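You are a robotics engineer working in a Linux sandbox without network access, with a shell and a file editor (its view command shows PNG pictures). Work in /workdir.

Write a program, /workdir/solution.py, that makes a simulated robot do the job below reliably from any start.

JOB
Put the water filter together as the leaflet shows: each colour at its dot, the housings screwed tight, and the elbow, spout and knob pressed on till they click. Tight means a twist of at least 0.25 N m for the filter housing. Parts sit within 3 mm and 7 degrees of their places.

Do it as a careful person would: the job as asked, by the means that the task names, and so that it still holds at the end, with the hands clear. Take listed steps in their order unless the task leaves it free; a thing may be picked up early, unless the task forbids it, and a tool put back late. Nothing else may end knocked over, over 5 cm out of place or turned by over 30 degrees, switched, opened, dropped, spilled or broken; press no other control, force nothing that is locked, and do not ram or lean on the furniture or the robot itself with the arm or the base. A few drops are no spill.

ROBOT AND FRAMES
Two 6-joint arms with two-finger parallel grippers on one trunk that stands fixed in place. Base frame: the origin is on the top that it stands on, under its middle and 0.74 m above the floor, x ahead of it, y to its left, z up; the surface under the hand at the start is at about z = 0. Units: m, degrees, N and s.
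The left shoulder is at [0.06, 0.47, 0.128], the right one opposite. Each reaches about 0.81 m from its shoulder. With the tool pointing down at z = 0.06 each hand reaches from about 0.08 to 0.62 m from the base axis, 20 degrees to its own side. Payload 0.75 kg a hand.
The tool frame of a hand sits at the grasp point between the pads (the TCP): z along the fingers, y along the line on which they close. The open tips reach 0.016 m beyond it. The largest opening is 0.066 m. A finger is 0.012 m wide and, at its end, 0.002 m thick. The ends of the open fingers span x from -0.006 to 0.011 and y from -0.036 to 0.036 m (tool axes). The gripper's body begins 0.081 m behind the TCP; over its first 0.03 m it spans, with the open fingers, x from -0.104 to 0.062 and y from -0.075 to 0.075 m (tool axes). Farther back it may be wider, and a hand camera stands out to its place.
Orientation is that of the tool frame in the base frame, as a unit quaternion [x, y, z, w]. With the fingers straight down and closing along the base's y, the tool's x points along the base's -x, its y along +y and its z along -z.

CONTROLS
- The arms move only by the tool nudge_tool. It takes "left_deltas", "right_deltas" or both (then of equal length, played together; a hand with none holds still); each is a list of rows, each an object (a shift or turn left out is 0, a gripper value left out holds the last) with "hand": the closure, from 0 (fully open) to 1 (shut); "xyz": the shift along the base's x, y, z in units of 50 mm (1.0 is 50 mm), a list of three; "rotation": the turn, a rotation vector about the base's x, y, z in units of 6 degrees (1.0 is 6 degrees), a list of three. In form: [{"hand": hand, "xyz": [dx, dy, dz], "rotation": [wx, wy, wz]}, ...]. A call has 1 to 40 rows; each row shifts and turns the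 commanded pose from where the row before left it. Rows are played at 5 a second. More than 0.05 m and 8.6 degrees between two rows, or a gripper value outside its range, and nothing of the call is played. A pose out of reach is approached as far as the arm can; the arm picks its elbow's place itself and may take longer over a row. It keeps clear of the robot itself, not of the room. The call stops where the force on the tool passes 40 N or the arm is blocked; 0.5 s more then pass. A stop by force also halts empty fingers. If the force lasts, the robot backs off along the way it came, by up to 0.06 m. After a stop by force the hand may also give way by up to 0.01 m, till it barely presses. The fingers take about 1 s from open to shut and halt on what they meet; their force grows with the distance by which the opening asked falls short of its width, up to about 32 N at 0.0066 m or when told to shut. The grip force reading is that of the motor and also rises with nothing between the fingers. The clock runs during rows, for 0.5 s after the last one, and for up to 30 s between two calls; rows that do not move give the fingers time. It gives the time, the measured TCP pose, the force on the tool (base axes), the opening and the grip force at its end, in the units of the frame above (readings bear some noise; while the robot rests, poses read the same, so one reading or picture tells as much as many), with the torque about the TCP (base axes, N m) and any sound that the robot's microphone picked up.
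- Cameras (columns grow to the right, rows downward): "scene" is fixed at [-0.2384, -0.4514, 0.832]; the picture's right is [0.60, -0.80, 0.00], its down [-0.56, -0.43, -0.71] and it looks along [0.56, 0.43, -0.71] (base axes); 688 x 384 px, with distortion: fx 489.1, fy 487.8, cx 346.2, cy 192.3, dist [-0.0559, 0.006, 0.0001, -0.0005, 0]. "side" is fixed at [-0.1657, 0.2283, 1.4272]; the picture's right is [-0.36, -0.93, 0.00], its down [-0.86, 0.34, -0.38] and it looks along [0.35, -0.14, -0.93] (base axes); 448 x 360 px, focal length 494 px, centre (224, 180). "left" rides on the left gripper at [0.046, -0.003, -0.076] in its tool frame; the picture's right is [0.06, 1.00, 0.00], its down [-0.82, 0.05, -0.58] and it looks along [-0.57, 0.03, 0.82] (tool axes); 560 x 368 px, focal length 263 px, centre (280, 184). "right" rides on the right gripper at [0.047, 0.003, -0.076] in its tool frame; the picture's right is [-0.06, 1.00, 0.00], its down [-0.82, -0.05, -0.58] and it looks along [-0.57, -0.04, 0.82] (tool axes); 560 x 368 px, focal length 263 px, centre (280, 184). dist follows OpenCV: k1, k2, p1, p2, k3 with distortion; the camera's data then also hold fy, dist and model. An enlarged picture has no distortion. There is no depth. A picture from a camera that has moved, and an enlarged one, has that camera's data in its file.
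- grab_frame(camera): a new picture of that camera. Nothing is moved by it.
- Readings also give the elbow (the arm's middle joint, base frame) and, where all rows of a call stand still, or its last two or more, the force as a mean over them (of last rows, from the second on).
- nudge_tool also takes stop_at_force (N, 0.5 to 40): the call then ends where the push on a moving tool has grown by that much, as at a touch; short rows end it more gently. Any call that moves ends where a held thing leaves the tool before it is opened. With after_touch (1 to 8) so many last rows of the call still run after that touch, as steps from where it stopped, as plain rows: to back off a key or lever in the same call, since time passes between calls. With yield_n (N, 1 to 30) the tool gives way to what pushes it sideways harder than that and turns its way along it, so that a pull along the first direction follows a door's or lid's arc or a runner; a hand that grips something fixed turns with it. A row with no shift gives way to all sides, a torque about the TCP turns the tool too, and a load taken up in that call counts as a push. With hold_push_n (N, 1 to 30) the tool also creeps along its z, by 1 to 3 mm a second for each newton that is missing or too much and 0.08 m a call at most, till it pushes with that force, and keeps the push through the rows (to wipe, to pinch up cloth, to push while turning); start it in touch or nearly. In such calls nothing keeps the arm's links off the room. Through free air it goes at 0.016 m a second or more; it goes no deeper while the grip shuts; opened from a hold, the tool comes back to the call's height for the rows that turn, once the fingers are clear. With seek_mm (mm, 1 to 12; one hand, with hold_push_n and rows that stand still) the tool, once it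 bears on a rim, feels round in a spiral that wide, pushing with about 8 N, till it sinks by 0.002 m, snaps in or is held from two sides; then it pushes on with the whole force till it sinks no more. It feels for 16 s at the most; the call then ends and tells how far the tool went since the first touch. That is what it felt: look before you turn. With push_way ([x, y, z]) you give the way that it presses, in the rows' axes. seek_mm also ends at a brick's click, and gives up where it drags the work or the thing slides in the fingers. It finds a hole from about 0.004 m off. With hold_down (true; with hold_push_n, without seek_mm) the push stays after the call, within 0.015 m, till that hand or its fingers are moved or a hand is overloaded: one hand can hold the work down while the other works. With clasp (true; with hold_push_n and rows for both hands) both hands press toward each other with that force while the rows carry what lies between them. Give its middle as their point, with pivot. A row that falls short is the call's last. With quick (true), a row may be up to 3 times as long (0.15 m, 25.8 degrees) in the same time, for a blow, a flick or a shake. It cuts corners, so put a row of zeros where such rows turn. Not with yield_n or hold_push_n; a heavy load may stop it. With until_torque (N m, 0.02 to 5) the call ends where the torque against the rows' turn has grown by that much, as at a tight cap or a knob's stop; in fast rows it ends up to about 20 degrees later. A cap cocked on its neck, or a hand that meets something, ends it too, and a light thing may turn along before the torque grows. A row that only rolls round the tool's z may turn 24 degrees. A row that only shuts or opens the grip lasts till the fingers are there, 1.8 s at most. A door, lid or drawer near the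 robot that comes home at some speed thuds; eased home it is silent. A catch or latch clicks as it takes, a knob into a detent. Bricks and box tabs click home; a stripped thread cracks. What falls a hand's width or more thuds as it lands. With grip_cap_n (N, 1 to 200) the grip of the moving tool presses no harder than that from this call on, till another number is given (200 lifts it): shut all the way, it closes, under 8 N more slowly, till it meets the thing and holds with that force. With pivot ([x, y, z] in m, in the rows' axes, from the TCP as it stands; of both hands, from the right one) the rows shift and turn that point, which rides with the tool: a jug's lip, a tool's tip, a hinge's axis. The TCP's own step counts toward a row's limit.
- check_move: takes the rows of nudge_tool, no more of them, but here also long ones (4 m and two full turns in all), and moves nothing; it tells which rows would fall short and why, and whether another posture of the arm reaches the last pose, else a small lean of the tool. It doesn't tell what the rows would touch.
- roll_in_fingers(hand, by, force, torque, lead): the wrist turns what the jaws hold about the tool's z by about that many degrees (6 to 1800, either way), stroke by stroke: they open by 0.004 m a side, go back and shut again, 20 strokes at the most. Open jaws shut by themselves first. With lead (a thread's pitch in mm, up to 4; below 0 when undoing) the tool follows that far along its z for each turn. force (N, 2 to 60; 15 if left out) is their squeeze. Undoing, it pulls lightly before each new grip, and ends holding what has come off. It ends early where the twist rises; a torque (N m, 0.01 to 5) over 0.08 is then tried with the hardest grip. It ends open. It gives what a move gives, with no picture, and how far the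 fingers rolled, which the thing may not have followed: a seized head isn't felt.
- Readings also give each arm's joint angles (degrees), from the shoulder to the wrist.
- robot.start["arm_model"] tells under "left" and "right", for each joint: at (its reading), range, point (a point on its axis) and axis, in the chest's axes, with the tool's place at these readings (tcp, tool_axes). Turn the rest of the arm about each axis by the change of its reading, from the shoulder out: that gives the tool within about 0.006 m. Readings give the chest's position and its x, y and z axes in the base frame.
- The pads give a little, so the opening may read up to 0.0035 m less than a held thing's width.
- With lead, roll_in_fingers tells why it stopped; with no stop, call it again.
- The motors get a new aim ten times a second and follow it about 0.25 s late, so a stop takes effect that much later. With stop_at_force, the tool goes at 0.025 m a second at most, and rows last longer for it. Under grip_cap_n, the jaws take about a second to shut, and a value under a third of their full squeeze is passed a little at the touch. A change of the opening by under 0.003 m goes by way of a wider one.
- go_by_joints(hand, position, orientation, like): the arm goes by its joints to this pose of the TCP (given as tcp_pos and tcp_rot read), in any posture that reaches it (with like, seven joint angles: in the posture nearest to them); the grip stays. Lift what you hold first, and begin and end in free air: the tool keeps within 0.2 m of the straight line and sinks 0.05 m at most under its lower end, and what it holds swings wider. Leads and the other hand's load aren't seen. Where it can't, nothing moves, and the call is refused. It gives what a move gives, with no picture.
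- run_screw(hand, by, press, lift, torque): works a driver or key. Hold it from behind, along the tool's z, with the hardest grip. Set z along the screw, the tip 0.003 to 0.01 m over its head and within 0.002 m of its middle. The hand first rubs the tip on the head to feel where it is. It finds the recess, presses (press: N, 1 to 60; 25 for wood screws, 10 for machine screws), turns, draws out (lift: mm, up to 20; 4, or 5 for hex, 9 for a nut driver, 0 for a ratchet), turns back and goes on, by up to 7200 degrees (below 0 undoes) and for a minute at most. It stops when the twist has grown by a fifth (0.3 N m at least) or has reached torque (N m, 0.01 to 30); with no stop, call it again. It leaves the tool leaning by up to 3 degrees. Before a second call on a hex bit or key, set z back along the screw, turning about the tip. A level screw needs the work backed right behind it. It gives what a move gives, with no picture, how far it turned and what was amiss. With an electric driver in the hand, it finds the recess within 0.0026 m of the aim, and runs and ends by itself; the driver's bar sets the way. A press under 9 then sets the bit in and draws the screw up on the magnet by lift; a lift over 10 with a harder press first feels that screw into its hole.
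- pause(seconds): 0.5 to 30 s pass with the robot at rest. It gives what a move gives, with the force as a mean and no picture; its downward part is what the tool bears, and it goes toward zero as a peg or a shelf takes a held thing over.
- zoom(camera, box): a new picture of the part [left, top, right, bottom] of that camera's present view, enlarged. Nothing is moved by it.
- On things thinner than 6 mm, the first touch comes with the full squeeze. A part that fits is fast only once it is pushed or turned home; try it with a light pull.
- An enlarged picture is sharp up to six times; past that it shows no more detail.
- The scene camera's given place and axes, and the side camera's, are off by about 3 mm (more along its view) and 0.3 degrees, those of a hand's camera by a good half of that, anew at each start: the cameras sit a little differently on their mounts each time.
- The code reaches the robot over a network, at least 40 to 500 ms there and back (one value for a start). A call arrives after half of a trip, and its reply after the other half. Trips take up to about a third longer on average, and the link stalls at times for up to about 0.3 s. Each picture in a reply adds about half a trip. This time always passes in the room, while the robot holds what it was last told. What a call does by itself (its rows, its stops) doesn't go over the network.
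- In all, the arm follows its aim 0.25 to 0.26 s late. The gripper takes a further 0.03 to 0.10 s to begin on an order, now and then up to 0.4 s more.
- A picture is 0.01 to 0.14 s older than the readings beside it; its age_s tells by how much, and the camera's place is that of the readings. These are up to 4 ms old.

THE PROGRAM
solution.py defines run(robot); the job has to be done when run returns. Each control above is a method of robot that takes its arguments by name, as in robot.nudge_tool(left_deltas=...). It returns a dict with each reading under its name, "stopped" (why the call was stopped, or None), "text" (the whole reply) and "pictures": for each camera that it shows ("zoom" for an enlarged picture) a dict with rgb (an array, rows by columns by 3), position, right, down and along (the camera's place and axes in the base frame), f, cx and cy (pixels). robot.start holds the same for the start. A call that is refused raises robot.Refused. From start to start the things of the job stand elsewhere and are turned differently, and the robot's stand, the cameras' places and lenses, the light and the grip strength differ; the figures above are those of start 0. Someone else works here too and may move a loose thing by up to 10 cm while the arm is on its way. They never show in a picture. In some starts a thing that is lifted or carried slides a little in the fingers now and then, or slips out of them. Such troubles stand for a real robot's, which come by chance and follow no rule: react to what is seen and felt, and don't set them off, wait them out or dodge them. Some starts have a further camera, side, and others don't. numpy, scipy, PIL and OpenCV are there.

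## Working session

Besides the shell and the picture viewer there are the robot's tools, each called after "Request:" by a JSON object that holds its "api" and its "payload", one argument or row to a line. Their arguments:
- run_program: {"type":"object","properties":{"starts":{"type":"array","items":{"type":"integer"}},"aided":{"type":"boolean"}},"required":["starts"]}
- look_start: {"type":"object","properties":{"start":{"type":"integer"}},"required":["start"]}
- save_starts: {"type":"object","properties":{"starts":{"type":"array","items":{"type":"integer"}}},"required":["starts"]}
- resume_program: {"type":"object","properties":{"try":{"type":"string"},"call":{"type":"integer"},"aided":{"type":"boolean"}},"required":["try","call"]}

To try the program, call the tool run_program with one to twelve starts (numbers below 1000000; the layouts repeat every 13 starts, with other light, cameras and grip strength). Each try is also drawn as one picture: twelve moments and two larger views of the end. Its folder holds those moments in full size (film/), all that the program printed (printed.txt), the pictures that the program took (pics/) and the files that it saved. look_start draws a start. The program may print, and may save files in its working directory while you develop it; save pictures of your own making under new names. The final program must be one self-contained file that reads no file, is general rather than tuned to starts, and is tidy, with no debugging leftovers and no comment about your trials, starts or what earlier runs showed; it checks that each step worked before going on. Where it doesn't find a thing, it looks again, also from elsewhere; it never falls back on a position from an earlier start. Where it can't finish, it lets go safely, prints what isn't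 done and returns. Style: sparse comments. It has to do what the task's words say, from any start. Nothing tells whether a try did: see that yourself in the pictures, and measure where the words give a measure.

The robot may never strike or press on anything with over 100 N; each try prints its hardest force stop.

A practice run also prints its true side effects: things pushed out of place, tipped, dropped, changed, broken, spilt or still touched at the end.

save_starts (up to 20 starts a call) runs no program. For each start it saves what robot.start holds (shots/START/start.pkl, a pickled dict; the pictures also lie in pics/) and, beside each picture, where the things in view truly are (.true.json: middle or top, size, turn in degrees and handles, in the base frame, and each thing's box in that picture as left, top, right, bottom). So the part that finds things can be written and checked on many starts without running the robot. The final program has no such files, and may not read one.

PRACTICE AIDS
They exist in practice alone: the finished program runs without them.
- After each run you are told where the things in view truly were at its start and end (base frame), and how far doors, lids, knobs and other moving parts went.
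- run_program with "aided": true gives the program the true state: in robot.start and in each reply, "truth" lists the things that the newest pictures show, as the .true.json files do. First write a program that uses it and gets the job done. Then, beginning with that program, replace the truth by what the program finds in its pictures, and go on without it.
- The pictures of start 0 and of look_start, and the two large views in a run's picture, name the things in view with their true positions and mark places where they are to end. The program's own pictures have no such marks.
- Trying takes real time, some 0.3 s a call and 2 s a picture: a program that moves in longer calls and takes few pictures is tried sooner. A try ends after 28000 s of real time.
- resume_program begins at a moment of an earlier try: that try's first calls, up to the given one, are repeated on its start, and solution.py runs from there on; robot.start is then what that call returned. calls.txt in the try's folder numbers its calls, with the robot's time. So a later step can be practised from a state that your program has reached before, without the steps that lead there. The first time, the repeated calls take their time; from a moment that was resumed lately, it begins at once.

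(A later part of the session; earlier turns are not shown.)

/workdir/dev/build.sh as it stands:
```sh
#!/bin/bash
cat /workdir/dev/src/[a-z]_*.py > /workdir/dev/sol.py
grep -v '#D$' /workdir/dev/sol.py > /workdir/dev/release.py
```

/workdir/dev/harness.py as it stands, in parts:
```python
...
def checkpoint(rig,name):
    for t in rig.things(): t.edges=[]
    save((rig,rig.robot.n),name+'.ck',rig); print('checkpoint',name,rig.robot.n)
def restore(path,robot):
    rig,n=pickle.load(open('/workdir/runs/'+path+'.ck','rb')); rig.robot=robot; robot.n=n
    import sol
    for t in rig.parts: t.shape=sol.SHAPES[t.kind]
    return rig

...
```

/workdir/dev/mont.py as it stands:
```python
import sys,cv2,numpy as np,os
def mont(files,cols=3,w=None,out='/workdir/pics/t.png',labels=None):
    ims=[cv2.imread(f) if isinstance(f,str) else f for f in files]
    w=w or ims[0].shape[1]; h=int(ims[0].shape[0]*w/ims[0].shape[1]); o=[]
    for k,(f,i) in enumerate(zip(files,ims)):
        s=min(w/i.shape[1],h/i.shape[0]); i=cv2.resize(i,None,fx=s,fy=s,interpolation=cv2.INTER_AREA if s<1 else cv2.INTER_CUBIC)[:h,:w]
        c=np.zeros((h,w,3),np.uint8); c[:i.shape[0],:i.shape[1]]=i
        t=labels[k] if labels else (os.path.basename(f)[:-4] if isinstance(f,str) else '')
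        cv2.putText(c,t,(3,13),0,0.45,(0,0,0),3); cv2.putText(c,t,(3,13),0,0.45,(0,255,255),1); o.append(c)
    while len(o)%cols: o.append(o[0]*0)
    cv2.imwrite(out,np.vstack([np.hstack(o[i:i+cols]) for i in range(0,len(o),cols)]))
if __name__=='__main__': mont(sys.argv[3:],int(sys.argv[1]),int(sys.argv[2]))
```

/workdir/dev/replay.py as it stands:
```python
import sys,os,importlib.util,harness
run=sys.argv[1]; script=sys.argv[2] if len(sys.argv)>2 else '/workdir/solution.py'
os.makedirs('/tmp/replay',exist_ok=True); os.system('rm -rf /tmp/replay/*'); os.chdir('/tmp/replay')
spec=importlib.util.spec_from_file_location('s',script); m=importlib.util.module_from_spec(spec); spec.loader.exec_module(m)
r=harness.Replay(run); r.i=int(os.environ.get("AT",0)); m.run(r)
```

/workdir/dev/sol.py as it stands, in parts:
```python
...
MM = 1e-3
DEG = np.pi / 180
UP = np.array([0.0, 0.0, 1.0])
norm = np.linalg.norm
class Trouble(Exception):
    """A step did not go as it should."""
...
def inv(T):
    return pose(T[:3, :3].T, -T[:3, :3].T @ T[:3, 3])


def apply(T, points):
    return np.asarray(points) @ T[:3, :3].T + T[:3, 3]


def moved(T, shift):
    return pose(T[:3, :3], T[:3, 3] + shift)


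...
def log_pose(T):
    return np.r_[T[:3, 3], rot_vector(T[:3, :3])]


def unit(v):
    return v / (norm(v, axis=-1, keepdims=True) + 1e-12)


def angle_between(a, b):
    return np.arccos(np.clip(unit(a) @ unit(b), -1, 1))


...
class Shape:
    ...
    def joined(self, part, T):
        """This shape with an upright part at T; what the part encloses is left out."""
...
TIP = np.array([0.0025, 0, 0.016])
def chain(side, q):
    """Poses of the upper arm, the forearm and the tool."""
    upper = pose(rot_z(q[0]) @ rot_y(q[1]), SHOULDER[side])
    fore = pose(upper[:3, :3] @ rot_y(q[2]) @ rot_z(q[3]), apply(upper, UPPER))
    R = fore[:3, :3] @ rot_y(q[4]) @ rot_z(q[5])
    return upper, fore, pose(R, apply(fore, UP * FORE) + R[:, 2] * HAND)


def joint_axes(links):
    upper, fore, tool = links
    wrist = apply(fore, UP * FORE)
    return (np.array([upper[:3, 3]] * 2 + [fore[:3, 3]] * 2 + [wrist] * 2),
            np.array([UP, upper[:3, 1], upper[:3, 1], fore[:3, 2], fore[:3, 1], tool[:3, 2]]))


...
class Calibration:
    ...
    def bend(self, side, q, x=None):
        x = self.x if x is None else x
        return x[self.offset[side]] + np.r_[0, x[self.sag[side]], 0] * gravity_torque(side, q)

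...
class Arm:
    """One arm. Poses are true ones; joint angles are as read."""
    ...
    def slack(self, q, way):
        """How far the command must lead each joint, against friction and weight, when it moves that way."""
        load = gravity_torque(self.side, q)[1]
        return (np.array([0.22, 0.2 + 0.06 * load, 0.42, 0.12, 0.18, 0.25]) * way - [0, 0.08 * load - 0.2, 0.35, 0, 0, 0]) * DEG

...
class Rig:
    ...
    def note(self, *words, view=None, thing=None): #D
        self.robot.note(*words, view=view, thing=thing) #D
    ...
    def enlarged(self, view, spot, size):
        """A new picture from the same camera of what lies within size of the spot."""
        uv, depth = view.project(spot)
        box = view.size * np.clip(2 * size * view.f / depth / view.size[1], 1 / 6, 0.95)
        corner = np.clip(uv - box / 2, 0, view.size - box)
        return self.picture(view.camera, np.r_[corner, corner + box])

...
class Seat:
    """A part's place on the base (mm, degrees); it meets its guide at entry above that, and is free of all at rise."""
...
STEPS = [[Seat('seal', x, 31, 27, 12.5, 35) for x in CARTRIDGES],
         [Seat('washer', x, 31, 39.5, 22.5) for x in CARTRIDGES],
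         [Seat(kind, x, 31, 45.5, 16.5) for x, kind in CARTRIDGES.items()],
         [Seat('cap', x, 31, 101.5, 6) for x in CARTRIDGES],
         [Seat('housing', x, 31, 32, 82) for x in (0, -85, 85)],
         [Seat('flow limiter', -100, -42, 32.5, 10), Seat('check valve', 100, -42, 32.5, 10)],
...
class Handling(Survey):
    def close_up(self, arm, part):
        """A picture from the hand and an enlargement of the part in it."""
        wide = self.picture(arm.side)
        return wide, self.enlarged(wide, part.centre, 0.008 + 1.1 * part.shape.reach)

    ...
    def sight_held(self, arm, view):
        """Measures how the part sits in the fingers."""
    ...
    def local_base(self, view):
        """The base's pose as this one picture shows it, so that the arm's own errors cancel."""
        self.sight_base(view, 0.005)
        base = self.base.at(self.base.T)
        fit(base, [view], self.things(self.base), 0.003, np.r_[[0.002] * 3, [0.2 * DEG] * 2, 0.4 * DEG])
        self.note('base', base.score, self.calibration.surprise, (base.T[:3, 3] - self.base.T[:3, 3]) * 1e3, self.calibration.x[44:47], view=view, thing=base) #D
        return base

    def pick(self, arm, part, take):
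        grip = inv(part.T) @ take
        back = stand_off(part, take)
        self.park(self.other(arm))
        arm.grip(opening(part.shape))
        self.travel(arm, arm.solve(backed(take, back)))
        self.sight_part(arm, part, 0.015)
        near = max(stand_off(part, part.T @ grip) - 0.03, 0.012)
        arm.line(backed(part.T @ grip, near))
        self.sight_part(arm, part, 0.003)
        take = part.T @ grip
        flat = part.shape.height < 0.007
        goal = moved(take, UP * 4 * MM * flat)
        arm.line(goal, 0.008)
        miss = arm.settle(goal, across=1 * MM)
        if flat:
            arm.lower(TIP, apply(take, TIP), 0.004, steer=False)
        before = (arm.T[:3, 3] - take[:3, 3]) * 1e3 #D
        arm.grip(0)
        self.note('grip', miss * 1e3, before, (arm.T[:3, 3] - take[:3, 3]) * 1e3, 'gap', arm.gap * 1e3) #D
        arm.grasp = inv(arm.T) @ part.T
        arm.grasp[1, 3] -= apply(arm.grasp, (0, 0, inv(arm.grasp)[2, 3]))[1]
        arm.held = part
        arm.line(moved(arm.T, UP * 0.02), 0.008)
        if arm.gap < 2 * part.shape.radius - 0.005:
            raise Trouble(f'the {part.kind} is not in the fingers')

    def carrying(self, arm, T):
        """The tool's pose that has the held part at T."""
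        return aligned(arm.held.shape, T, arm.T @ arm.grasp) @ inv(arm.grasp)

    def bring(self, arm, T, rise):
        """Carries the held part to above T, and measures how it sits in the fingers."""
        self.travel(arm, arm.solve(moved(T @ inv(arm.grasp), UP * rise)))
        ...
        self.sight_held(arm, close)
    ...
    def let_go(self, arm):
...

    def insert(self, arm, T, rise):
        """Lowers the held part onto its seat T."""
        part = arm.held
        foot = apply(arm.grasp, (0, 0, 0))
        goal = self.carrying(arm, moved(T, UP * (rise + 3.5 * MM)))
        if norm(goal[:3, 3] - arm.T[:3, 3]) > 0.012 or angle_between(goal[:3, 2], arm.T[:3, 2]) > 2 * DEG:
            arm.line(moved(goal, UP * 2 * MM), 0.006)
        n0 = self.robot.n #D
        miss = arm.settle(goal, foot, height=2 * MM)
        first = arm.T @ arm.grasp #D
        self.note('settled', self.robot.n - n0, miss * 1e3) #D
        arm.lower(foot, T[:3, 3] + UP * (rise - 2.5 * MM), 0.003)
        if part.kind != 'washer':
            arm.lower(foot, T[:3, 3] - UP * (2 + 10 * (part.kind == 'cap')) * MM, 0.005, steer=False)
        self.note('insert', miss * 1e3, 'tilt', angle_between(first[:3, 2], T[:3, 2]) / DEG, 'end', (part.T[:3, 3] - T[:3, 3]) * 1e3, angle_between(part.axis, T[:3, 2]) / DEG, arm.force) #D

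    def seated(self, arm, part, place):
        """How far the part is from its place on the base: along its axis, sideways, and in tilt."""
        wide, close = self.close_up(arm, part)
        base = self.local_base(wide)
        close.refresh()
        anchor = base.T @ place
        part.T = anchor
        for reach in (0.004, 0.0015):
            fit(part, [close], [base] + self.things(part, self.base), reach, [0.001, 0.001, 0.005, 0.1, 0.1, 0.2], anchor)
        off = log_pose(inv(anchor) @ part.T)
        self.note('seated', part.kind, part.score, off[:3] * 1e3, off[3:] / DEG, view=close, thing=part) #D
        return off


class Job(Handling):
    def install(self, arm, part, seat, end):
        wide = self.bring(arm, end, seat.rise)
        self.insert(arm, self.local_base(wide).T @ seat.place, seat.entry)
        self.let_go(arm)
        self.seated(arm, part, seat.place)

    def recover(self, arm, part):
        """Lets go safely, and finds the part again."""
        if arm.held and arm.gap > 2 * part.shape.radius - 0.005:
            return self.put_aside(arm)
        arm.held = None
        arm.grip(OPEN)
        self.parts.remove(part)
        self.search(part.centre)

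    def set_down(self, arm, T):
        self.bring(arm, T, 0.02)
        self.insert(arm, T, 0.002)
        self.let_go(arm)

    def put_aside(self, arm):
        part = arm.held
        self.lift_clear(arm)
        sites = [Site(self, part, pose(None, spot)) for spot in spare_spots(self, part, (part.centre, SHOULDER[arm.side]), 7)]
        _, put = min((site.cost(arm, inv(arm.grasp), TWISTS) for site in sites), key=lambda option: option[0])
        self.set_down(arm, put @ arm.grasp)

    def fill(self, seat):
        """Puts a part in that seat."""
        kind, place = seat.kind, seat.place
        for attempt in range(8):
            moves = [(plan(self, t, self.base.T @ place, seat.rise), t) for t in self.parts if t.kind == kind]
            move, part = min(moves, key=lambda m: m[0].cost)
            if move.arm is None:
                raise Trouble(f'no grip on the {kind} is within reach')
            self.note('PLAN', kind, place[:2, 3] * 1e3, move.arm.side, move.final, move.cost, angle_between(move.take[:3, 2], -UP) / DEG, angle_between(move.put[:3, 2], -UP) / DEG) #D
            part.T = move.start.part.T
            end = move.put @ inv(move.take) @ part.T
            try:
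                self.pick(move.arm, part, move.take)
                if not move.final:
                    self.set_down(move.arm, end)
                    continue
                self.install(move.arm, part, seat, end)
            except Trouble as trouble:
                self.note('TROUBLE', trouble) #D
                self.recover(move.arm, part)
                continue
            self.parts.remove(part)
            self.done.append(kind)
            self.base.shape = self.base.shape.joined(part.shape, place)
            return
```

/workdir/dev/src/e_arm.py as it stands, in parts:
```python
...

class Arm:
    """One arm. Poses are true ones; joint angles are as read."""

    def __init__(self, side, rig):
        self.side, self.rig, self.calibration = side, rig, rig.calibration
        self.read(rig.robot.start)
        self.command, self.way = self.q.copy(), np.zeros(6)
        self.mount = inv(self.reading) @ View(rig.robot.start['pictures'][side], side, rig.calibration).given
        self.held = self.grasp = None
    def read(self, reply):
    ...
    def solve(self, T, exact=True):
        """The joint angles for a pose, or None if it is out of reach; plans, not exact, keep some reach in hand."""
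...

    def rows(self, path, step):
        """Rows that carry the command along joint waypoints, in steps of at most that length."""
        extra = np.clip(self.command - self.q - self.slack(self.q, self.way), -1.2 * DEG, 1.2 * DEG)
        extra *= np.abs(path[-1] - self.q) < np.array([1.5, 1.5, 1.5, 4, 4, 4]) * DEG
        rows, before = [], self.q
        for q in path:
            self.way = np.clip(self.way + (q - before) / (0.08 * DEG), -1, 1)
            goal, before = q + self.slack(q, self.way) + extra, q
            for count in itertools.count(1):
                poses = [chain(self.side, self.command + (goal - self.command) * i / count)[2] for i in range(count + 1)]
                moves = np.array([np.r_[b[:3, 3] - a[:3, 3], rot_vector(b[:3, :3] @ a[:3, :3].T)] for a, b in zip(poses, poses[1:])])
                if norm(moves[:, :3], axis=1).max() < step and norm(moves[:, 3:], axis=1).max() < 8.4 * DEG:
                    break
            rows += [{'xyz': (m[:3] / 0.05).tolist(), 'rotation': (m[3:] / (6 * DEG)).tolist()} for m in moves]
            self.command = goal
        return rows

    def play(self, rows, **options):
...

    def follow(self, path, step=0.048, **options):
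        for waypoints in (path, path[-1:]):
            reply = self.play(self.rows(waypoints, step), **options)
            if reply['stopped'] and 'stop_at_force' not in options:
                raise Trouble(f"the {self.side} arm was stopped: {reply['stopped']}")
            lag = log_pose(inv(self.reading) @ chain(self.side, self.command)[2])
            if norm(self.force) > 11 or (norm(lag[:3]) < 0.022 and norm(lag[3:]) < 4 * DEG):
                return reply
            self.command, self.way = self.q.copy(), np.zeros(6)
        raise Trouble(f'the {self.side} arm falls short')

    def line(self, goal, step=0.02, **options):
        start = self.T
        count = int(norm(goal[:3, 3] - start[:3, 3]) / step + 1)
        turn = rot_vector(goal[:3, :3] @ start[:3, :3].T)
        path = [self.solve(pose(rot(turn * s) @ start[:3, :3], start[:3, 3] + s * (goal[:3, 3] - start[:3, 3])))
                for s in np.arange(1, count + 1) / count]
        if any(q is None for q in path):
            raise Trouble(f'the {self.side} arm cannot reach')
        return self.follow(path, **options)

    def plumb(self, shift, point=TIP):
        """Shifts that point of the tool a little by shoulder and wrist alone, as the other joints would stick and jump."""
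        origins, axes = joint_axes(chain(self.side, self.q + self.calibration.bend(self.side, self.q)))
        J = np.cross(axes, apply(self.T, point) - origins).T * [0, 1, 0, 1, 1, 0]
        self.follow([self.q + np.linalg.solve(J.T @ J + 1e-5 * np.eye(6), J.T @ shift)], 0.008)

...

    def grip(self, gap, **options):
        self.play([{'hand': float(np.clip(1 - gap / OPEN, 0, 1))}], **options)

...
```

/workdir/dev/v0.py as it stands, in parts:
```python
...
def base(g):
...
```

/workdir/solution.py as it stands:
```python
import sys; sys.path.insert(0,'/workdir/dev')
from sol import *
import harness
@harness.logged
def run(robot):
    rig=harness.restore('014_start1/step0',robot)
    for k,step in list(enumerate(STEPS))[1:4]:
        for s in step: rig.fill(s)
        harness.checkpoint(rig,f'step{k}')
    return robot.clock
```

```bash
cd /workdir/dev; cat > /tmp/dbg.py <<'E'
import sys; sys.path.insert(0,'/workdir/dev')
from sol import *
import sol,harness
old=Arm.rows
def rows(self,path,step):
    c=self.command.copy(); ex=self.command-self.q-self.slack(self.q,self.way); w=self.way.copy()
    r=old(self,path,step)
    if 326<self.rig.robot.n<347: print('R',self.rig.robot.n+1,'want',(path[-1]-self.q)[:5]/DEG,'ex',ex[:5]/DEG,'dc',(self.command-c)[:5]/DEG,w[:3])
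    if self.rig.robot.n>347: raise SystemExit
    return r
Arm.rows=rows
@harness.logged
def run(robot):
    rig=harness.restore('014_start1/step0',robot)
    for k,step in list(enumerate(STEPS))[1:4]:
        for s in step: rig.fill(s)
E
python replay.py 022_start1 /tmp/dbg.py; grep '^R' /tmp/replay/out.txt
```

```text
R 328 want [-39.664  39.106 -71.037   1.737  32.675] ex [ 0.038  0.301 -0.289  0.172 -0.018] dc [-40.108  39.737 -69.908   1.912  32.332] [ 1. -1. -1.]
R 331 want [ 0.     0.408 -0.     0.221 -0.378] ex [ 0.264  0.035 -0.542 -0.385  0.487] dc [ 0.     0.408 -0.     0.245 -0.378] [-0.847  1.     1.   ]
R 332 want [ 0.    -0.    -0.     0.26  -0.082] ex [ 0.254  0.036 -0.712 -0.095  0.578] dc [ 0.    -0.    -0.     0.26  -0.082] [-0.847  1.     1.   ]
R 333 want [ 0.    -0.    -0.     0.186  0.006] ex [ 0.221 -0.083 -0.65   0.173  0.553] dc [ 0.    -0.    -0.     0.186  0.019] [-0.847  1.     1.   ]
R 334 want [ 0.    -0.427 -0.    -0.307  0.222] ex [ 0.231 -0.224 -0.869 -0.162  0.918] dc [ 0.    -1.957 -0.    -0.547  0.569] [-0.847  1.     1.   ]
R 335 want [-0.003 -0.142 -0.112 -0.099 -0.613] ex [0.    0.553 0.35  0.    0.   ] dc [-0.013 -0.907 -0.532 -0.219 -0.793] [0. 0. 0.]
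R 336 want [0.    0.878 0.    0.48  0.276] ex [ 0.033  1.158  0.879  0.401 -0.205] dc [0.    2.403 0.    0.72  0.636] [-0.042 -1.    -1.   ]
R 337 want [0.    0.446 0.    0.009 0.137] ex [0.005 1.733 0.621 0.475 0.172] dc [ 0.    -0.087  0.     0.009  0.137] [-0.042  1.    -1.   ]
R 338 want [ 0.     0.296  0.     0.    -0.057] ex [ 0.063  1.408  0.74   0.309 -0.042] dc [ 0.     0.087  0.     0.    -0.187] [-0.042  1.    -1.   ]
R 339 want [ 0.     0.296  0.     0.    -0.057] ex [ 0.048  1.499  0.734  0.313 -0.097] dc [ 0.    -0.004  0.     0.    -0.187] [-0.042  1.    -1.   ]
R 340 want [ 0.     0.296  0.     0.    -0.058] ex [ 0.048  1.496  0.713  0.314 -0.135] dc [ 0.    -0.001  0.     0.    -0.159] [-0.042  1.    -1.   ]
R 341 want [ 0.     0.252  0.    -0.083  0.384] ex [0.008 1.487 0.644 0.329 0.66 ] dc [ 0.    -0.035  0.    -0.207  0.744] [-0.042  1.    -1.   ]
R 342 want [ 0.     0.311  0.    -0.115 -0.252] ex [-0.018  1.447  0.663  0.259 -0.005] dc [ 0.     0.064  0.    -0.231 -0.612] [-0.042  1.    -1.   ]
R 343 want [ 0.     0.492  0.     0.001 -0.096] ex [0.019 1.443 0.753 0.232 0.299] dc [ 0.     0.248  0.     0.002 -0.096] [-0.042  1.    -1.   ]
R 344 want [ 0.     0.491  0.     0.001 -0.097] ex [-0.044  1.645  0.784  0.404  0.421] dc [ 0.     0.046  0.     0.001 -0.097] [-0.042  1.    -1.   ]
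R 345 want [ 0.     0.491  0.     0.001 -0.097] ex [-0.052  1.672  0.779  0.407  0.347] dc [ 0.     0.018  0.     0.001 -0.097] [-0.042  1.    -1.   ]
R 347 want [-0.158 -2.744 -3.393  0.003  6.136] ex [0.014 1.616 0.604 0.236 0.043] dc [-0.369 -5.858 -3.997  0.007  6.454] [-0.042  1.    -1.   ]
```

```bash
cd /workdir/dev; cat > /tmp/e.py <<'E'
from ed import sub
import re
s=open('src/e_arm.py').read()
a=s.index('    def rows(self, path, step):'); b=s.index('        rows, before = [], self.q')
s=s[:a]+'''    def rows(self, path, step):
        """Rows that carry the command along joint waypoints, in steps of at most that length."""
        extra = (self.command - self.q - self.slack(self.q, self.way)) * (np.abs(path[-1] - self.q) < SHORT)
'''+s[b:]
a=s.index('    def follow(self'); b=s.index('    def line(self')
s=s[:a]+'''    def follow(self, path, step=0.048, **options):
        """Moves along joint waypoints; long moves also show how far the reckoned command is off the true one."""
        for waypoints in (path, path[-1:]):
            far = np.abs(path[-1] - self.q) >= SHORT
            reply = self.play(self.rows(waypoints, step), **options)
            if reply['stopped'] and not options:
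                raise Trouble(f"the {self.side} arm was stopped: {reply['stopped']}")
            if reply['stopped'] or norm(self.force) > 12:
                return reply
            drift = (self.command - self.q - self.slack(self.q, self.way)) * far
            self.command = self.command - drift + np.clip(drift, -0.6 * DEG, 0.6 * DEG)
            miss = log_pose(inv(self.reading) @ chain(self.side, path[-1])[2])
            if norm(miss[:3]) < 0.015 and norm(miss[3:]) < 3 * DEG:
                return reply
        raise Trouble(f'the {self.side} arm falls short')

'''+s[b:]
a=s.index('    def plumb(self'); b=s.index('    def grip(self')
s=s[:a]+'''    def plumb(self, shift, point):
        """Shifts that point of the tool a little, sparing the waist and the elbow, which stick and jump."""
        origins, axes = joint_axes(chain(self.side, self.q + self.calibration.bend(self.side, self.q)))
        J = np.cross(axes, apply(self.T, point) - origins).T
        J *= [abs(unit(J[:, 0]) @ shift) > 2.5 * MM, shift[2] != 0, 0, 1, 1, 0]
        J[2] *= shift[2] != 0
        self.follow([self.q + np.linalg.solve(J.T @ J + 1e-5 * np.eye(6), J.T @ shift)], 0.008)

    def trim(self, point, spot, across=0.6 * MM):
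        """Brings that point of the tool over the spot, and no lower than it."""
        for _ in range(6):
            miss = spot - apply(self.T, point)
            self.rig.note('  trim', miss * -1e3, self.force) #D
            if norm(miss[:2]) < across and miss[2] < 2.5 * MM:
                return
            self.plumb(np.r_[0.8 * miss[:2], miss[2] * (miss[2] >= 2.5 * MM)], point)

    def lower(self, point, spot, step, steer=True, patience=0.009):
        """Steps that point of the tool down to the spot, or till it bears on something; returns the height left."""
        idle = 0
        while True:
            miss = spot - apply(self.T, point)
            if miss[2] > -1 * MM or idle > patience:
                return -miss[2]
            drop = min(step, 0.8 * MM - miss[2])
            self.plumb(np.r_[0.6 * miss[:2] * (steer and norm(miss[:2]) > 0.6 * MM), -drop], point)
            idle = max(0, idle + 0.8 * drop + apply(self.T, point)[2] - spot[2] + miss[2])
            self.rig.note('  low', (apply(self.T, point) - spot) * 1e3, self.force) #D

'''+s[b:]
s=s.replace('''class Arm:''','''SHORT = np.array([1.5, 1.5, 1.5, 4, 4, 4]) * DEG


class Arm:''')
open('src/e_arm.py','w').write(s)

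s=open('src/j_work.py').read()
a=s.index('        flat = part.shape.height < 0.007'); b=s.index('        before = (arm.T')
s=s[:a]+'''        arm.line(moved(take, UP * 4 * MM), 0.008)
        arm.trim(TIP, apply(take, TIP), 1.2 * MM)
        miss = arm.lower(TIP, apply(take, TIP) - UP * MM * (part.shape.height < 0.007), 0.004, steer=False)
        if miss > 4 * MM:
            raise Trouble(f'the fingers do not get down to the {part.kind}')
'''+s[b:]
a=s.index('    def insert(self'); b=s.index('    def seated(self')
s=s[:a]+'''    def enter(self, arm, T, entry):
        """Lowers the held part till its foot is just past the entry of its seat T; True if it went in straight."""
        part, foot = arm.held, apply(arm.grasp, (0, 0, 0))
        goal = self.carrying(arm, moved(T, UP * (entry + 8 * MM)))
        shift = goal[:3, 3] - arm.T[:3, 3]
        if norm(shift[:2]) > 0.005 or abs(shift[2]) > 0.007 or norm(log_pose(inv(goal) @ arm.T)[3:]) > 2 * DEG:
            arm.line(goal, 0.006)
        gate = T[:3, 3] + UP * (entry + 4.5 * MM)
        arm.lower(foot, gate, 0.004)
        arm.trim(foot, gate)
        left = arm.lower(foot, T[:3, 3] + UP * (entry - 3.5 * MM), 0.004, patience=0.007)
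        self.note('enter', left * 1e3, (part.T[:3, 3] - T[:3, 3]) * 1e3, angle_between(part.axis, T[:3, 2]) / DEG, arm.force) #D
        return left < 2 * MM

'''+s[b:]
a=s.index('        off = log_pose(inv(anchor)'); b=s.index('    def recover(self')
s=s[:a]+'''        off = log_pose(inv(anchor) @ part.T)
        self.note('seated', part.kind, part.score, off[:3] * 1e3, off[3:] / DEG, view=close, thing=part) #D
        return part.score > 0.7 * part.shape.least and norm(off[:3]) < 3 * MM and norm(off[3:5]) < 5 * DEG


class Job(Handling):
    def start_in(self, arm, seat, end):
        """Brings the held part to its seat and starts it there; returns the seat's pose as the hand sees it."""
        part = arm.held
        wide = self.bring(arm, end, seat.rise)
        for _ in range(4):
            T = self.local_base(wide).T @ seat.place
            if self.enter(arm, T, seat.entry):
                before = part.T
                self.sight_held(arm, self.enlarged(wide, part.centre, 0.008 + 1.1 * part.shape.reach))
                if angle_between(part.axis, before[:3, 2]) < 7 * DEG and part.T[2, 3] - before[2, 3] < 2.5 * MM:
                    return T
            arm.line(moved(arm.T, UP * 0.016), 0.006)
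            wide, close = self.close_up(arm, part)
            self.sight_held(arm, close)
        raise Trouble(f'the {part.kind} does not go in')

    def install(self, arm, part, seat, end):
        T = self.start_in(arm, seat, end)
        if part.kind != 'washer':
            left = arm.lower(apply(arm.grasp, (0, 0, 0)), T[:3, 3] - UP * 1.5 * MM, 0.005, steer=False)
            self.note('down', left * 1e3 - 1.5, arm.force) #D
        self.let_go(arm)
        if not self.seated(arm, part, seat.place):
            raise Trouble(f'the {part.kind} is not in its seat')

'''+s[b:]
s=s.replace('''        self.insert(arm, T, 0.002)
''','''        arm.line(self.carrying(arm, moved(T, UP * 6 * MM)), 0.006)
        arm.lower(apply(arm.grasp, (0, 0, 0)), T[:3, 3] - UP * MM, 0.004, steer=False, patience=0.006)
''')
s=s.replace("Seat('cap', x, 31, 101.5, 6)","Seat('cap', x, 31, 100, 7)").replace("Seat(kind, x, 31, 45.5, 16.5)","Seat(kind, x, 31, 45, 17)")
s=s.replace('''            self.base.shape = self.base.shape.joined(part.shape, place)
            return''','''            self.base.shape = self.base.shape.joined(part.shape, place)
            return
        raise Trouble(f'the {kind} could not be set in its place')
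''')
open('src/j_work.py','w').write(s)
E
python /tmp/e.py; ./build.sh; cat src/g_parts.py; cd ..; cat > solution.py <<'E'
import sys; sys.path.insert(0,'/workdir/dev')
from sol import *
import harness
@harness.logged
def run(robot):
    rig=harness.restore('014_start1/step0',robot)
    for k,step in list(enumerate(STEPS))[1:4]:
        for s in step: rig.fill(s)
        harness.checkpoint(rig,f'step{k}')
    return robot.clock
E
```

```text
def ground(board, points):
    """The height of the table or the board under the points."""
    return BOARD.height * (np.abs(apply(inv(board.T), points)[..., :2]) < BOARD.box[:2]).all(-1)


def resting(kind, R, spot, level):
    """A part turned by R, its middle over the spot and its lowest point at that level."""
    shape = SHAPES[kind]
    low = ((shape.hull - shape.middle) @ R[2]).min()
    return Thing(kind, pose(R, np.r_[spot[:2], level - low] - R @ shape.middle))


def rest_poses(kind, spot, board):
    """The ways in which a part may rest about that spot: standing, leaning on the board's edge or lying."""
    shape = SHAPES[kind]
    around = np.unique(ground(board, spot + 0.015 * circle(8)))
    twists = [rot_z(a * DEG) for a in range(0, 360, 24 if len(shape.tube) else 360)]
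    options = [resting(kind, R, spot, level) for level in around for R in twists]
    local = apply(inv(board.T), spot)[:2]
    for i in (0, 1):
        beyond = np.abs(local) - BOARD.box[:2]
        if -0.012 < beyond[i] < shape.radius + 0.008 and beyond[1 - i] < shape.radius:
            out = heading(board.T[:3, i] * np.sign(local[i]))
            tilts = (14, 28, 44) if shape.height < 1.5 * shape.radius else (25,)
            options += [resting(kind, tipped(out, tilt * DEG) @ R, spot, 0) for tilt in tilts for R in twists[::2]]
    if shape.height > shape.radius:
        ends = 360 if len(shape.tube) or kind == 'housing' else 180
        rolls = [rot_z(a * DEG) for a in ((-80, 80) if len(shape.tube) else (0,))]
        options += [resting(kind, tipped(a * DEG, np.pi / 2) @ R, spot, level)
                    for a in range(0, ends, 20) for R in rolls for level in around]
    return options


def best_views(views, spot, size, count):
    """The views that show the spot best, from directions that differ."""
    ranked = []
    for view in views:
        uv, depth = view.project(spot + size * np.r_[circle(8), [UP, 0 * UP]])
        share = view.shows(uv).mean()
        if share > 0.5 and depth[0] > 0.04:
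            ranked.append([share ** 3 * min(view.f / depth[0], 1600), unit(view.origin - spot), view])
    chosen = []
    while ranked and len(chosen) < count:
        ranked.sort(key=lambda entry: entry[0])
        _, way, view = ranked.pop()
        chosen.append(view)
        for entry in ranked:
            entry[0] *= min(1, 0.05 + angle_between(way, entry[1]) / (25 * DEG))
    return chosen


def free_room(points, things, board):
    """How far the points are, sideways, from anything but the board."""
    balls = np.c_[points[:, :2], np.full((len(points), 2), (0.015, 0))]
    return Obstacles(board, [t for t in things if t is not board], floor=-1, bare=True).clearance(balls)


def likely_spots(shape, level, half, views, things, board, low, high, count):
    """Spots where the views agree on a patch of that half size and the part's colour (for chrome: sharp lines)."""
    cell = np.clip(half / 4, 0.003, 0.006)
    grid = np.moveaxis(np.mgrid[low[0]:high[0]:cell, low[1]:high[1]:cell, 0:0:1j][..., 0], 0, -1)
    grid[..., 2] = ground(board, grid) + level
    points = grid.reshape(-1, 3)
    total, weight = np.zeros(len(points)), np.zeros(len(points))
    for view in views:
        uv, depth = view.project(points)
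        rows = np.flatnonzero(view.shows(uv) & (depth > 0.05) & (view.f / depth > 450))
        if not len(rows):
            continue
        free = 1 - view.covered(things)
        sums = cv2.integral(np.dstack([view.evidence(shape.colour) * free, free]).astype(np.float32))
        boxes = []
        for size in (half, 1.3 * half + 0.008):
            r = (size * view.f / depth[rows])[:, None]
            (x0, y0), (x1, y1) = (np.clip(uv[rows] + 1 + s * r, 0, view.size).astype(int).T for s in (-1, 1))
            boxes.append((sums[y1, x1] - sums[y0, x1] - sums[y1, x0] + sums[y0, x0]) / (4 * r * r))
        inner, rim = boxes[0], boxes[1] - boxes[0] * (half / size) ** 2
        seen = np.clip(inner[:, 1], 0, 1) ** 3
        contrast = inner[:, 0] / (inner[:, 1] + 0.05) - rim[:, 0] / (rim[:, 1] + 0.05)
        total[rows] += seen * np.sqrt(np.maximum(contrast, 0))
        weight[rows] += seen
    votes = cv2.GaussianBlur((total / (weight + 0.5)).reshape(grid.shape[:2]), (3, 3), 0).ravel()
    rows = np.flatnonzero(votes > 0.1)
    votes[rows[free_room(points[rows], things, board) < 0.5 * shape.radius]] = 0
    spots = []
    while len(spots) < count and votes.max() > 0.1:
        spots.append(points[votes.argmax()])
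        votes[norm(points - spots[-1], axis=1) < 1.3 * half] = 0
    return spots


def refit(part, views, things, doubt):
    upright = part.axis[2] > 0.999
    spread = [0.02, 0.02] + ([0.001, 0.01, 0.01] if upright else [0.003, 0.1, 0.1]) + [0.3]
    fit(part, views, things, 0.002 + 0.06 * part.shape.reach, spread, doubt=doubt, hunt=0.004 + 0.1 * part.shape.reach)
    part.score += 0.02 * upright


def examine(kind, spot, views, things, board, doubt):
    """The pose of a part of that kind near the spot that suits the views best."""
    shape = SHAPES[kind]
    views = best_views(views, spot, shape.radius, 4)
    options = rest_poses(kind, spot, board)
    for option in options:
        shifts = []
        for view in views[:2]:
            edges = Edges(view, option, things)
            if len(edges) > 12:
                shift, score = edges.best_shift(0.004 + 0.3 * shape.reach)
                shifts.append((score, view.on_level(view.project(option.centre)[0] + shift, option.centre[2]) - option.centre))
        if shifts:
            option.score = sum(score for score, _ in shifts)
            option.T = moved(option.T, max(shifts, key=lambda s: s[0])[1])
    options = sorted(options, key=lambda t: -t.score)[:3]
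    for option in options:
        refit(option, views, things, doubt)
    best = max(options, key=lambda t: t.score)
    if len(shape.tube) and best.axis[2] > 0.7:
        turns = [rot_z(a * DEG) for a in range(30, 360, 30)]
    else:
        turns = [rot_y(np.pi)] * int(kind == 'housing' and best.axis[2] < 0.7)
    options = [Thing(kind, best.T @ pose(R, shape.middle - R @ shape.middle)) for R in turns if 0.4 < best.score < 0.75]
    for option in options:
        refit(option, views, things, doubt)
    return max([best] + options, key=lambda t: t.score)


def overlap(a, b):
    """Whether two parts would stand in each other."""
    def core(t):
        return t.centre + np.outer((-1, 0, 1), t.axis) * max(t.shape.height / 2 - t.shape.radius, 0)
    return norm(core(a)[:, None] - core(b), axis=2).min() < 0.7 * (a.shape.radius + b.shape.radius)


def find_parts(kind, count, views, things, board, low, high, doubt=2.5 * MM):
    shape, found = SHAPES[kind], []
    level = (shape.height + min(shape.height, 2 * shape.radius)) / 4
    half = max(0.85 * np.hypot(shape.radius, shape.height / 3), 1.2 * shape.cones[0, 6])
    spots = likely_spots(shape, level, half, views, things, board, low, high, count + (9 if kind == 'spout' else 4))
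    if kind == 'spout':
        necks = likely_spots(shape, 0.055, 0.012, views, things, board, low, high, 5)
        spots = [p - UP * (0.055 - level) for p in necks] + spots
    loose = [t for t in things if t.kind in SHAPES]
    for spot in spots:
        if sum(t.score > 1.25 * shape.least for t in found) >= count:
            break
        part = examine(kind, spot, views, things + found, board, doubt)
        rivals = loose + [t for t in found if t.score > part.score]
        if part.score > shape.least and not any(overlap(part, t) for t in rivals):
            if free_room(part.centre[None], [t for t in things if t not in loose], board) > 0.4 * shape.radius:
                found = [t for t in found if not overlap(part, t)] + [part]
    return sorted(found, key=lambda t: -t.score)[:count]

Traceback (most recent call last):
  File "/tmp/e.py", line 1, in <module>
    from ed import sub
ModuleNotFoundError: No module named 'ed'
```

Request:
{"api": "resume_program", "payload": {
  "try": "014_start1",
  "call": 186
}}

```text
start 1: the program ran to its end; ended at 497 s after 339 calls; force stops 0; side effects: none; picture: runs/023_start1/film.png
truly, at the start (base frame, m): filter base middle [0.405, 0.015, 0.043], turned -90.0 degrees; housing seal middle [0.157, 0.114, 0.003], turned 165.0 degrees; cartridge washer middle [0.493, 0.211, 0.015], turned 81.0 degrees; sediment cartridge middle [0.502, 0.307, 0.043], turned -86.0 degrees; cartridge cap middle [0.122, -0.162, 0.006], turned 111.0 degrees; housing seal middle [0.261, 0.208, 0.015], turned -63.0 degrees; cartridge washer middle [0.416, 0.292, 0.015], turned -12.0 degrees; carbon cartridge middle [0.43, 0.396, 0.043], turned -85.0 degrees; cartridge cap middle [0.346, -0.473, 0.006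], turned 174.0 degrees; housing seal middle [0.274, 0.11, 0.015], turned -153.0 degrees; cartridge washer middle [0.102, 0.226, 0.003], turned 176.0 degrees; mineral cartridge middle [0.17, 0.209, 0.031], turned -23.0 degrees; cartridge cap middle [0.529, -0.349, 0.013], turned 129.0 degrees; flow limiter middle [0.202, -0.027, 0.009], turned -26.0 degrees; check valve middle [0.235, -0.239, 0.021], turned -54.0 degrees; filter housing middle [0.45, -0.175, 0.057], turned -90.0 degrees
truly, at the end (base frame, m): filter base middle [0.405, 0.014, 0.043], turned -90.0 degrees; housing seal middle [0.435, -0.07, 0.041], turned 47.0 degrees; cartridge washer middle [0.435, 0.015, 0.054], turned 77.0 degrees; sediment cartridge middle [0.435, 0.1, 0.088], turned -107.0 degrees; cartridge cap middle [0.436, 0.1, 0.118], turned 165.0 degrees; housing seal middle [0.435, 0.1, 0.041], turned -61.0 degrees; cartridge washer middle [0.435, 0.1, 0.054], turned -34.0 degrees; carbon cartridge middle [0.435, 0.015, 0.088], turned -122.0 degrees; cartridge cap middle [0.437, -0.072, 0.073], turned -131.0 degrees; housing seal middle [0.436, 0.015, 0.041], turned -152.0 degrees; cartridge washer middle [0.453, -0.091, 0.049], turned -23.0 degrees; mineral cartridge middle [0.537, -0.168, 0.034], turned 128.0 degrees; cartridge cap middle [0.436, 0.015, 0.118], turned -176.0 degrees; flow limiter middle [0.202, -0.027, 0.009], turned -26.0 degrees; check valve middle [0.235, -0.239, 0.021], turned -54.0 degrees; filter housing middle [0.45, -0.175, 0.057], turned -90.0 degrees
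496.4 cpu 8
```

```bash
cd /workdir/dev; export PYTHONPATH=/workdir/dev; python /tmp/e.py && ./build.sh && python -c "import sol" && grep -n "settle\|insert" sol.py; grep -v ' base \| low \|sight' ../runs/023_start1/out.txt | cut -c1-170 | grep -A12 'PLAN washer \[85' | head -30
```

```text
252@238 PLAN washer [85.,31.] left True 1.12 29.19 29.00
269@254 grip [-0.2,-0.6,-1.6] [1.7,2.8,-0.5] [2.5,1.9,-0.6] gap 28.90
273@260[15] held washer 0.67 [-1.4,0.2,0.6] [-0.2,-0.2,-0.2]
280@266 settled 7 [-0.4,2.3,-4.7]
286@271 insert [-0.4,2.3,-4.7] tilt 1.75 end [1.8,-3.1,28.7] 2.38 [1.4,-2.7,1.1]
290@274[18] seated washer 0.00 [0.,0.,0.] [0.,0.,0.]
checkpoint step1 290
290@274 PLAN sediment cartridge [-85.,31.] left True 0.05 0.77 0.00
302@285 grip [0.359,-0.088,-0.32] [-0.4,0.2,0.3] [-0.,-0.2,1.9] gap 34.70
306@289[21] held sediment cartridge 0.67 [-0.2,0.1,0.7] [0.812,-0.202,0.083]
313@295 settled 7 [0.,-0.6,-1.2]
323@303 insert [0.,-0.6,-1.2] tilt 0.29 end [0.5,0.1,13.6] 0.12 [-3.8,3.7,-1.8]
327@305[24] seated sediment cartridge 0.82 [0.324,0.051,-0.258] [-0.1,-0.2,-2.9]Traceback (most recent call last):
  File "<string>", line 1, in <module>
    import sol
  File "/workdir/dev/sol.py", line 4, in <module>
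    import cv2
ModuleNotFoundError: No module named 'cv2'
```

```bash
cd /workdir/dev; python -c "import sol" && grep -n "settle\|insert" sol.py; grep -n "def enter\|def start_in\|def trim" sol.py
```

```text
834:    def trim(self, point, spot, across=0.6 * MM):
1664:    def enter(self, arm, T, entry):
1693:    def start_in(self, arm, seat, end):
```

Request:
{"api": "resume_program", "payload": {
  "try": "014_start1",
  "call": 186
}}

```text
start 1: the program ran to its end; ended at 286 s after 117 calls; force stops 0; side effects: wf washer2 is still touched; picture: runs/024_start1/film.png
truly, at the start (base frame, m): filter base middle [0.405, 0.015, 0.043], turned -90.0 degrees; housing seal middle [0.157, 0.114, 0.003], turned 165.0 degrees; cartridge washer middle [0.493, 0.211, 0.015], turned 81.0 degrees; sediment cartridge middle [0.502, 0.307, 0.043], turned -86.0 degrees; cartridge cap middle [0.122, -0.162, 0.006], turned 111.0 degrees; housing seal middle [0.261, 0.208, 0.015], turned -63.0 degrees; cartridge washer middle [0.416, 0.292, 0.015], turned -12.0 degrees; carbon cartridge middle [0.43, 0.396, 0.043], turned -85.0 degrees; cartridge cap middle [0.346, -0.473, 0.006], turned 174.0 degrees; housing seal middle [0.274, 0.11, 0.015], turned -153.0 degrees; cartridge washer middle [0.102, 0.226, 0.003], turned 176.0 degrees; mineral cartridge middle [0.17, 0.209, 0.031], turned -23.0 degrees; cartridge cap middle [0.529, -0.349, 0.013], turned 129.0 degrees; flow limiter middle [0.202, -0.027, 0.009], turned -26.0 degrees; check valve middle [0.235, -0.239, 0.021], turned -54.0 degrees; filter housing middle [0.45, -0.175, 0.057], turned -90.0 degrees
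truly, at the end (base frame, m): filter base middle [0.403, 0.016, 0.043], turned -91.0 degrees; housing seal middle [0.432, -0.069, 0.041], turned 46.0 degrees; cartridge washer middle [0.433, 0.016, 0.054], turned 79.0 degrees; sediment cartridge middle [0.502, 0.307, 0.043], turned -86.0 degrees; cartridge cap middle [0.122, -0.162, 0.006], turned 111.0 degrees; housing seal middle [0.434, 0.101, 0.041], turned -62.0 degrees; cartridge washer middle [0.434, 0.101, 0.054], turned -34.0 degrees; carbon cartridge middle [0.43, 0.396, 0.043], turned -85.0 degrees; cartridge cap middle [0.346, -0.473, 0.006], turned 174.0 degrees; housing seal middle [0.434, 0.016, 0.041], turned -153.0 degrees; cartridge washer middle [0.433, -0.073, 0.177], turned 121.0 degrees; mineral cartridge middle [0.17, 0.209, 0.031], turned -23.0 degrees; cartridge cap middle [0.529, -0.349, 0.013], turned 129.0 degrees; flow limiter middle [0.202, -0.027, 0.009], turned -26.0 degrees; check valve middle [0.235, -0.239, 0.021], turned -54.0 degrees; filter housing middle [0.45, -0.175, 0.057], turned -90.0 degrees

  File "solution.py", line 8, in run
    for s in step: rig.fill(s)
                   ~~~~~~~~^^^
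  File "/workdir/dev/sol.py", line 1759, in fill
    self.recover(move.arm, part)
    ~~~~~~~~~~~~^^^^^^^^^^^^^^^^
  File "/workdir/dev/sol.py", line 1721, in recover
    return self.put_aside(arm)
           ~~~~~~~~~~~~~~^^^^^
  File "/workdir/dev/sol.py", line 1738, in put_aside
    self.set_down(arm, put @ arm.grasp)
                       ~~~~^~~~~~~~~~~
ValueError: matmul: Input operand 0 does not have enough dimensions (has 0, gufunc core with signature (n?,k),(k,m?)->(n?,m?) requires 1)
 cpu 3
```

```bash
cd /workdir/dev; cut -c1-170 ../runs/024_start1/out.txt | grep -v '^  \|sight' | head -130
```

```text
186@0 PLAN washer [-85.,31.] left True 0.13 0.10 0.00
195@192   trim [-1.,-0.6,3.8] [0.5,-0.1,0.5]
196@193   low [-2.3,0.,0.4] [0.1,-0.8,0.3]
197@194 grip 0.39 [-2.2,0.,-0.6] [-2.3,0.,-1.1] gap 28.80
201@198[3] held washer 0.43 [0.,-0.3,0.8] [-0.6,2.8,0.8]
201@198[4] base 0.53 1.78 [0.292,0.116,0.17] [0.406,0.016,-1.576]
203@200   low [-1.1,1.5,-3.] [-2.,1.4,-0.4]
203@200   trim [-1.1,1.5,-3.] [-2.,1.4,-0.4]
204@201   trim [-0.8,1.,-2.4] [-0.7,-0.4,-2.3]
205@202   trim [0.6,-1.9,0.8] [3.9,-2.8,-0.5]
206@203   trim [-1.,1.6,0.6] [-0.2,0.8,-1.9]
207@204   trim [1.581,-0.891,1.12] [4.3,-3.,0.]
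208@205   trim [-1.1,-0.3,1.1] [1.6,-2.5,-1.4]
210@206   low [0.5,-0.,3.6] [-2.3,1.3,0.2]
211@207   low [1.,-0.4,2.5] [-1.7,1.2,4.2]
212@208   low [-0.9,-0.4,-3.5] [-1.3,2.3,-0.3]
212@208 enter -3.47 [-0.9,-0.4,15.5] 0.59 [-1.3,2.3,-0.3]
213@208[5] held washer 0.34 [0.1,-0.,0.] [-0.4,0.1,0.1]
217@211[6] base 0.58 0.12 [-0.1,-0.,0.1] [0.406,0.016,-1.576]
217@211[7] seated washer 0.39 [0.252,-0.237,0.264] [-0.3,0.4,0.]
217@211 PLAN washer [0.,31.] left True 0.27 8.03 8.00
225@216   trim [-0.4,-0.1,3.4] [-3.9,2.3,0.4]
226@217   low [1.9,-1.,2.8] [-1.2,0.9,1.1]
227@218   low [3.2,-2.,0.3] [0.1,-0.1,0.9]
228@219 grip 0.26 [3.,-1.8,-0.7] [2.9,-0.9,-1.1] gap 28.70
232@223[10] held washer 0.53 [-0.3,-0.,-1.4] [0.592,1.162,-0.791]
232@223[11] base 0.59 13.94 [0.542,-0.251,-0.514] [0.406,0.015,-1.577]
233@224   low [-1.3,1.,-3.1] [0.,1.4,1.3]
233@224   trim [-1.3,1.,-3.1] [0.,1.4,1.3]
234@226   trim [-0.5,2.3,-3.6] [0.7,-0.2,-1.2]
235@226   trim [0.8,-1.3,5.2] [5.8,-7.,1.5]
236@227   trim [0.2,0.6,4.7] [5.4,-6.9,-0.1]
237@228   trim [-0.,0.6,4.7] [3.,-3.6,-0.8]
238@229   trim [-0.5,0.7,6.9] [-2.7,2.8,-1.6]
240@231   low [-1.1,0.7,7.4] [-0.7,1.7,0.5]
241@232   low [-0.8,0.6,1.6] [-3.8,5.3,-2.]
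242@233   low [-0.4,0.1,-1.8] [-5.7,6.6,-0.8]
242@233 enter -1.83 [-0.4,0.1,17.2] 1.71 [-5.7,6.6,-0.8]
243@233[12] held washer 0.39 [0.973,0.236,-0.615] [-1.,2.1,0.9]
247@236[13] base 0.59 10.74 [0.395,-0.396,-0.05] [0.406,0.015,-1.576]
247@236[14] seated washer 0.40 [-0.4,-0.5,0.7] [-0.5,0.3,0.]
247@236 PLAN washer [85.,31.] left True 1.12 29.19 29.00
255@244   trim [-3.1,-1.1,6.1] [-1.5,-0.5,0.6]
256@245   trim [-0.6,1.1,5.9] [-0.1,-1.,1.5]
257@246   trim [0.6,2.2,5.1] [-0.6,-0.6,1.1]
258@246   trim [0.2,-0.1,4.3] [-0.9,-0.1,0.2]
259@247   low [0.,-0.8,2.9] [-0.6,0.4,0.4]
260@248   low [0.1,-1.,-0.1] [-3.3,1.9,8.5]
261@249 grip -0.14 [-0.,-0.9,-1.2] [0.2,-1.2,-1.2] gap 28.80
265@256[17] held washer 0.73 [-1.4,-0.,1.6] [1.265,-0.156,0.08]
265@256[18] base 0.75 3.87 [0.1,-0.1,-0.4] [0.406,0.015,-1.576]
266@257   low [0.72,-0.405,-1.382] [0.2,0.2,1.3]
266@257   trim [0.72,-0.405,-1.382] [0.2,0.2,1.3]
267@258   trim [-0.1,1.,-2.3] [-0.4,0.7,1.3]
268@258   trim [-0.5,1.1,-6.7] [-0.8,1.4,0.]
269@260   trim [-0.4,0.4,2.3] [2.9,-4.4,-0.5]
270@261   low [0.3,-1.,10.6] [0.6,-0.7,0.5]
271@262   low [0.1,0.,6.1] [-1.1,1.4,1.3]
272@263   low [0.4,-0.4,4.5] [0.8,0.4,4.8]
273@263   low [0.3,-0.5,4.4] [-5.5,7.4,5.4]
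274@264   low [0.2,-1.,3.5] [-1.7,3.4,6.5]
274@264 enter 3.46 [0.2,-1.,22.5] 0.47 [-1.7,3.4,6.5]
277@265[19] held washer 0.64 [0.2,0.,-0.2] [-0.3,5.5,0.6]
277@265[20] base 0.76 3.95 [0.423,-0.406,-0.206] [0.406,0.015,-1.576]
278@267   trim [-4.1,2.1,-2.9] [4.9,-6.7,0.6]
279@268   trim [-2.1,0.9,-1.3] [4.1,-4.9,-0.4]
280@268   trim [0.237,0.648,-0.578] [4.,-5.9,-0.4]
281@269   trim [0.455,0.725,-0.429] [2.8,-2.7,-0.6]
282@270   trim [-0.4,-0.1,-0.4] [2.7,-3.6,-0.4]
283@271   low [-0.5,0.2,5.] [0.5,-1.3,0.5]
284@272   low [-0.4,0.2,3.2] [-3.4,4.2,4.2]
285@273   low [-0.4,0.2,2.9] [-3.1,5.7,7.4]
286@274   low [-0.1,0.2,1.7] [-4.3,6.4,8.3]
287@274   low [-0.2,-0.1,1.1] [-4.9,5.8,10.2]
287@274 enter 1.07 [-0.2,-0.1,20.1] 0.27 [-4.9,5.8,10.2]
288@274[21] held washer 0.48 [-1.,0.3,0.6] [0.2,15.4,-0.2]
291@276[22] held washer 0.52 [0.581,-0.05,-0.168] [-0.7,1.1,0.4]
291@276[23] base 0.76 61.49 [-2.5,1.1,-0.1] [0.406,0.015,-1.576]
292@277   trim [-3.6,0.1,-3.3] [3.1,-3.8,-2.1]
293@278   trim [-2.2,0.3,-2.5] [2.1,-2.8,-1.4]
294@279   trim [-0.,-0.,-0.3] [1.5,-3.9,-1.]
295@280   low [1.9,0.4,6.8] [0.8,-0.3,1.]
296@281   low [-0.1,0.9,2.5] [-2.7,3.7,2.4]
297@282   low [-0.,0.7,2.4] [-6.3,5.9,5.8]
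298@282   low [0.385,0.08,0.929] [-7.4,9.8,7.1]
298@282 enter 0.93 [0.4,0.1,19.9] 0.43 [-7.4,9.8,7.1]
299@282[24] held washer 0.46 [1.191,-0.079,-0.168] [-0.2,12.1,0.6]
302@284[25] held washer 0.58 [0.44,-0.008,-0.084] [-0.2,1.9,0.1]
302@284[26] base 0.77 49.41 [-1.3,1.1,-0.1] [0.407,0.015,-1.576]
302@284 TROUBLE the left arm cannot reach
Traceback (most recent call last):
sol.Trouble: the left arm cannot reach

During handling of the above exception, another exception occurred:

Traceback (most recent call last):
ValueError: matmul: Input operand 0 does not have enough dimensions (has 0, gufunc core with signature (n?,k),(k,m?)->(n?,m?) requires 1)
```

```bash
cd /workdir/dev; f=../runs/024_start1/fits; python mont.py 3 560 $f/017* $f/018* $f/019* $f/021* $f/022* $f/024*
```

```text
(no output)
```

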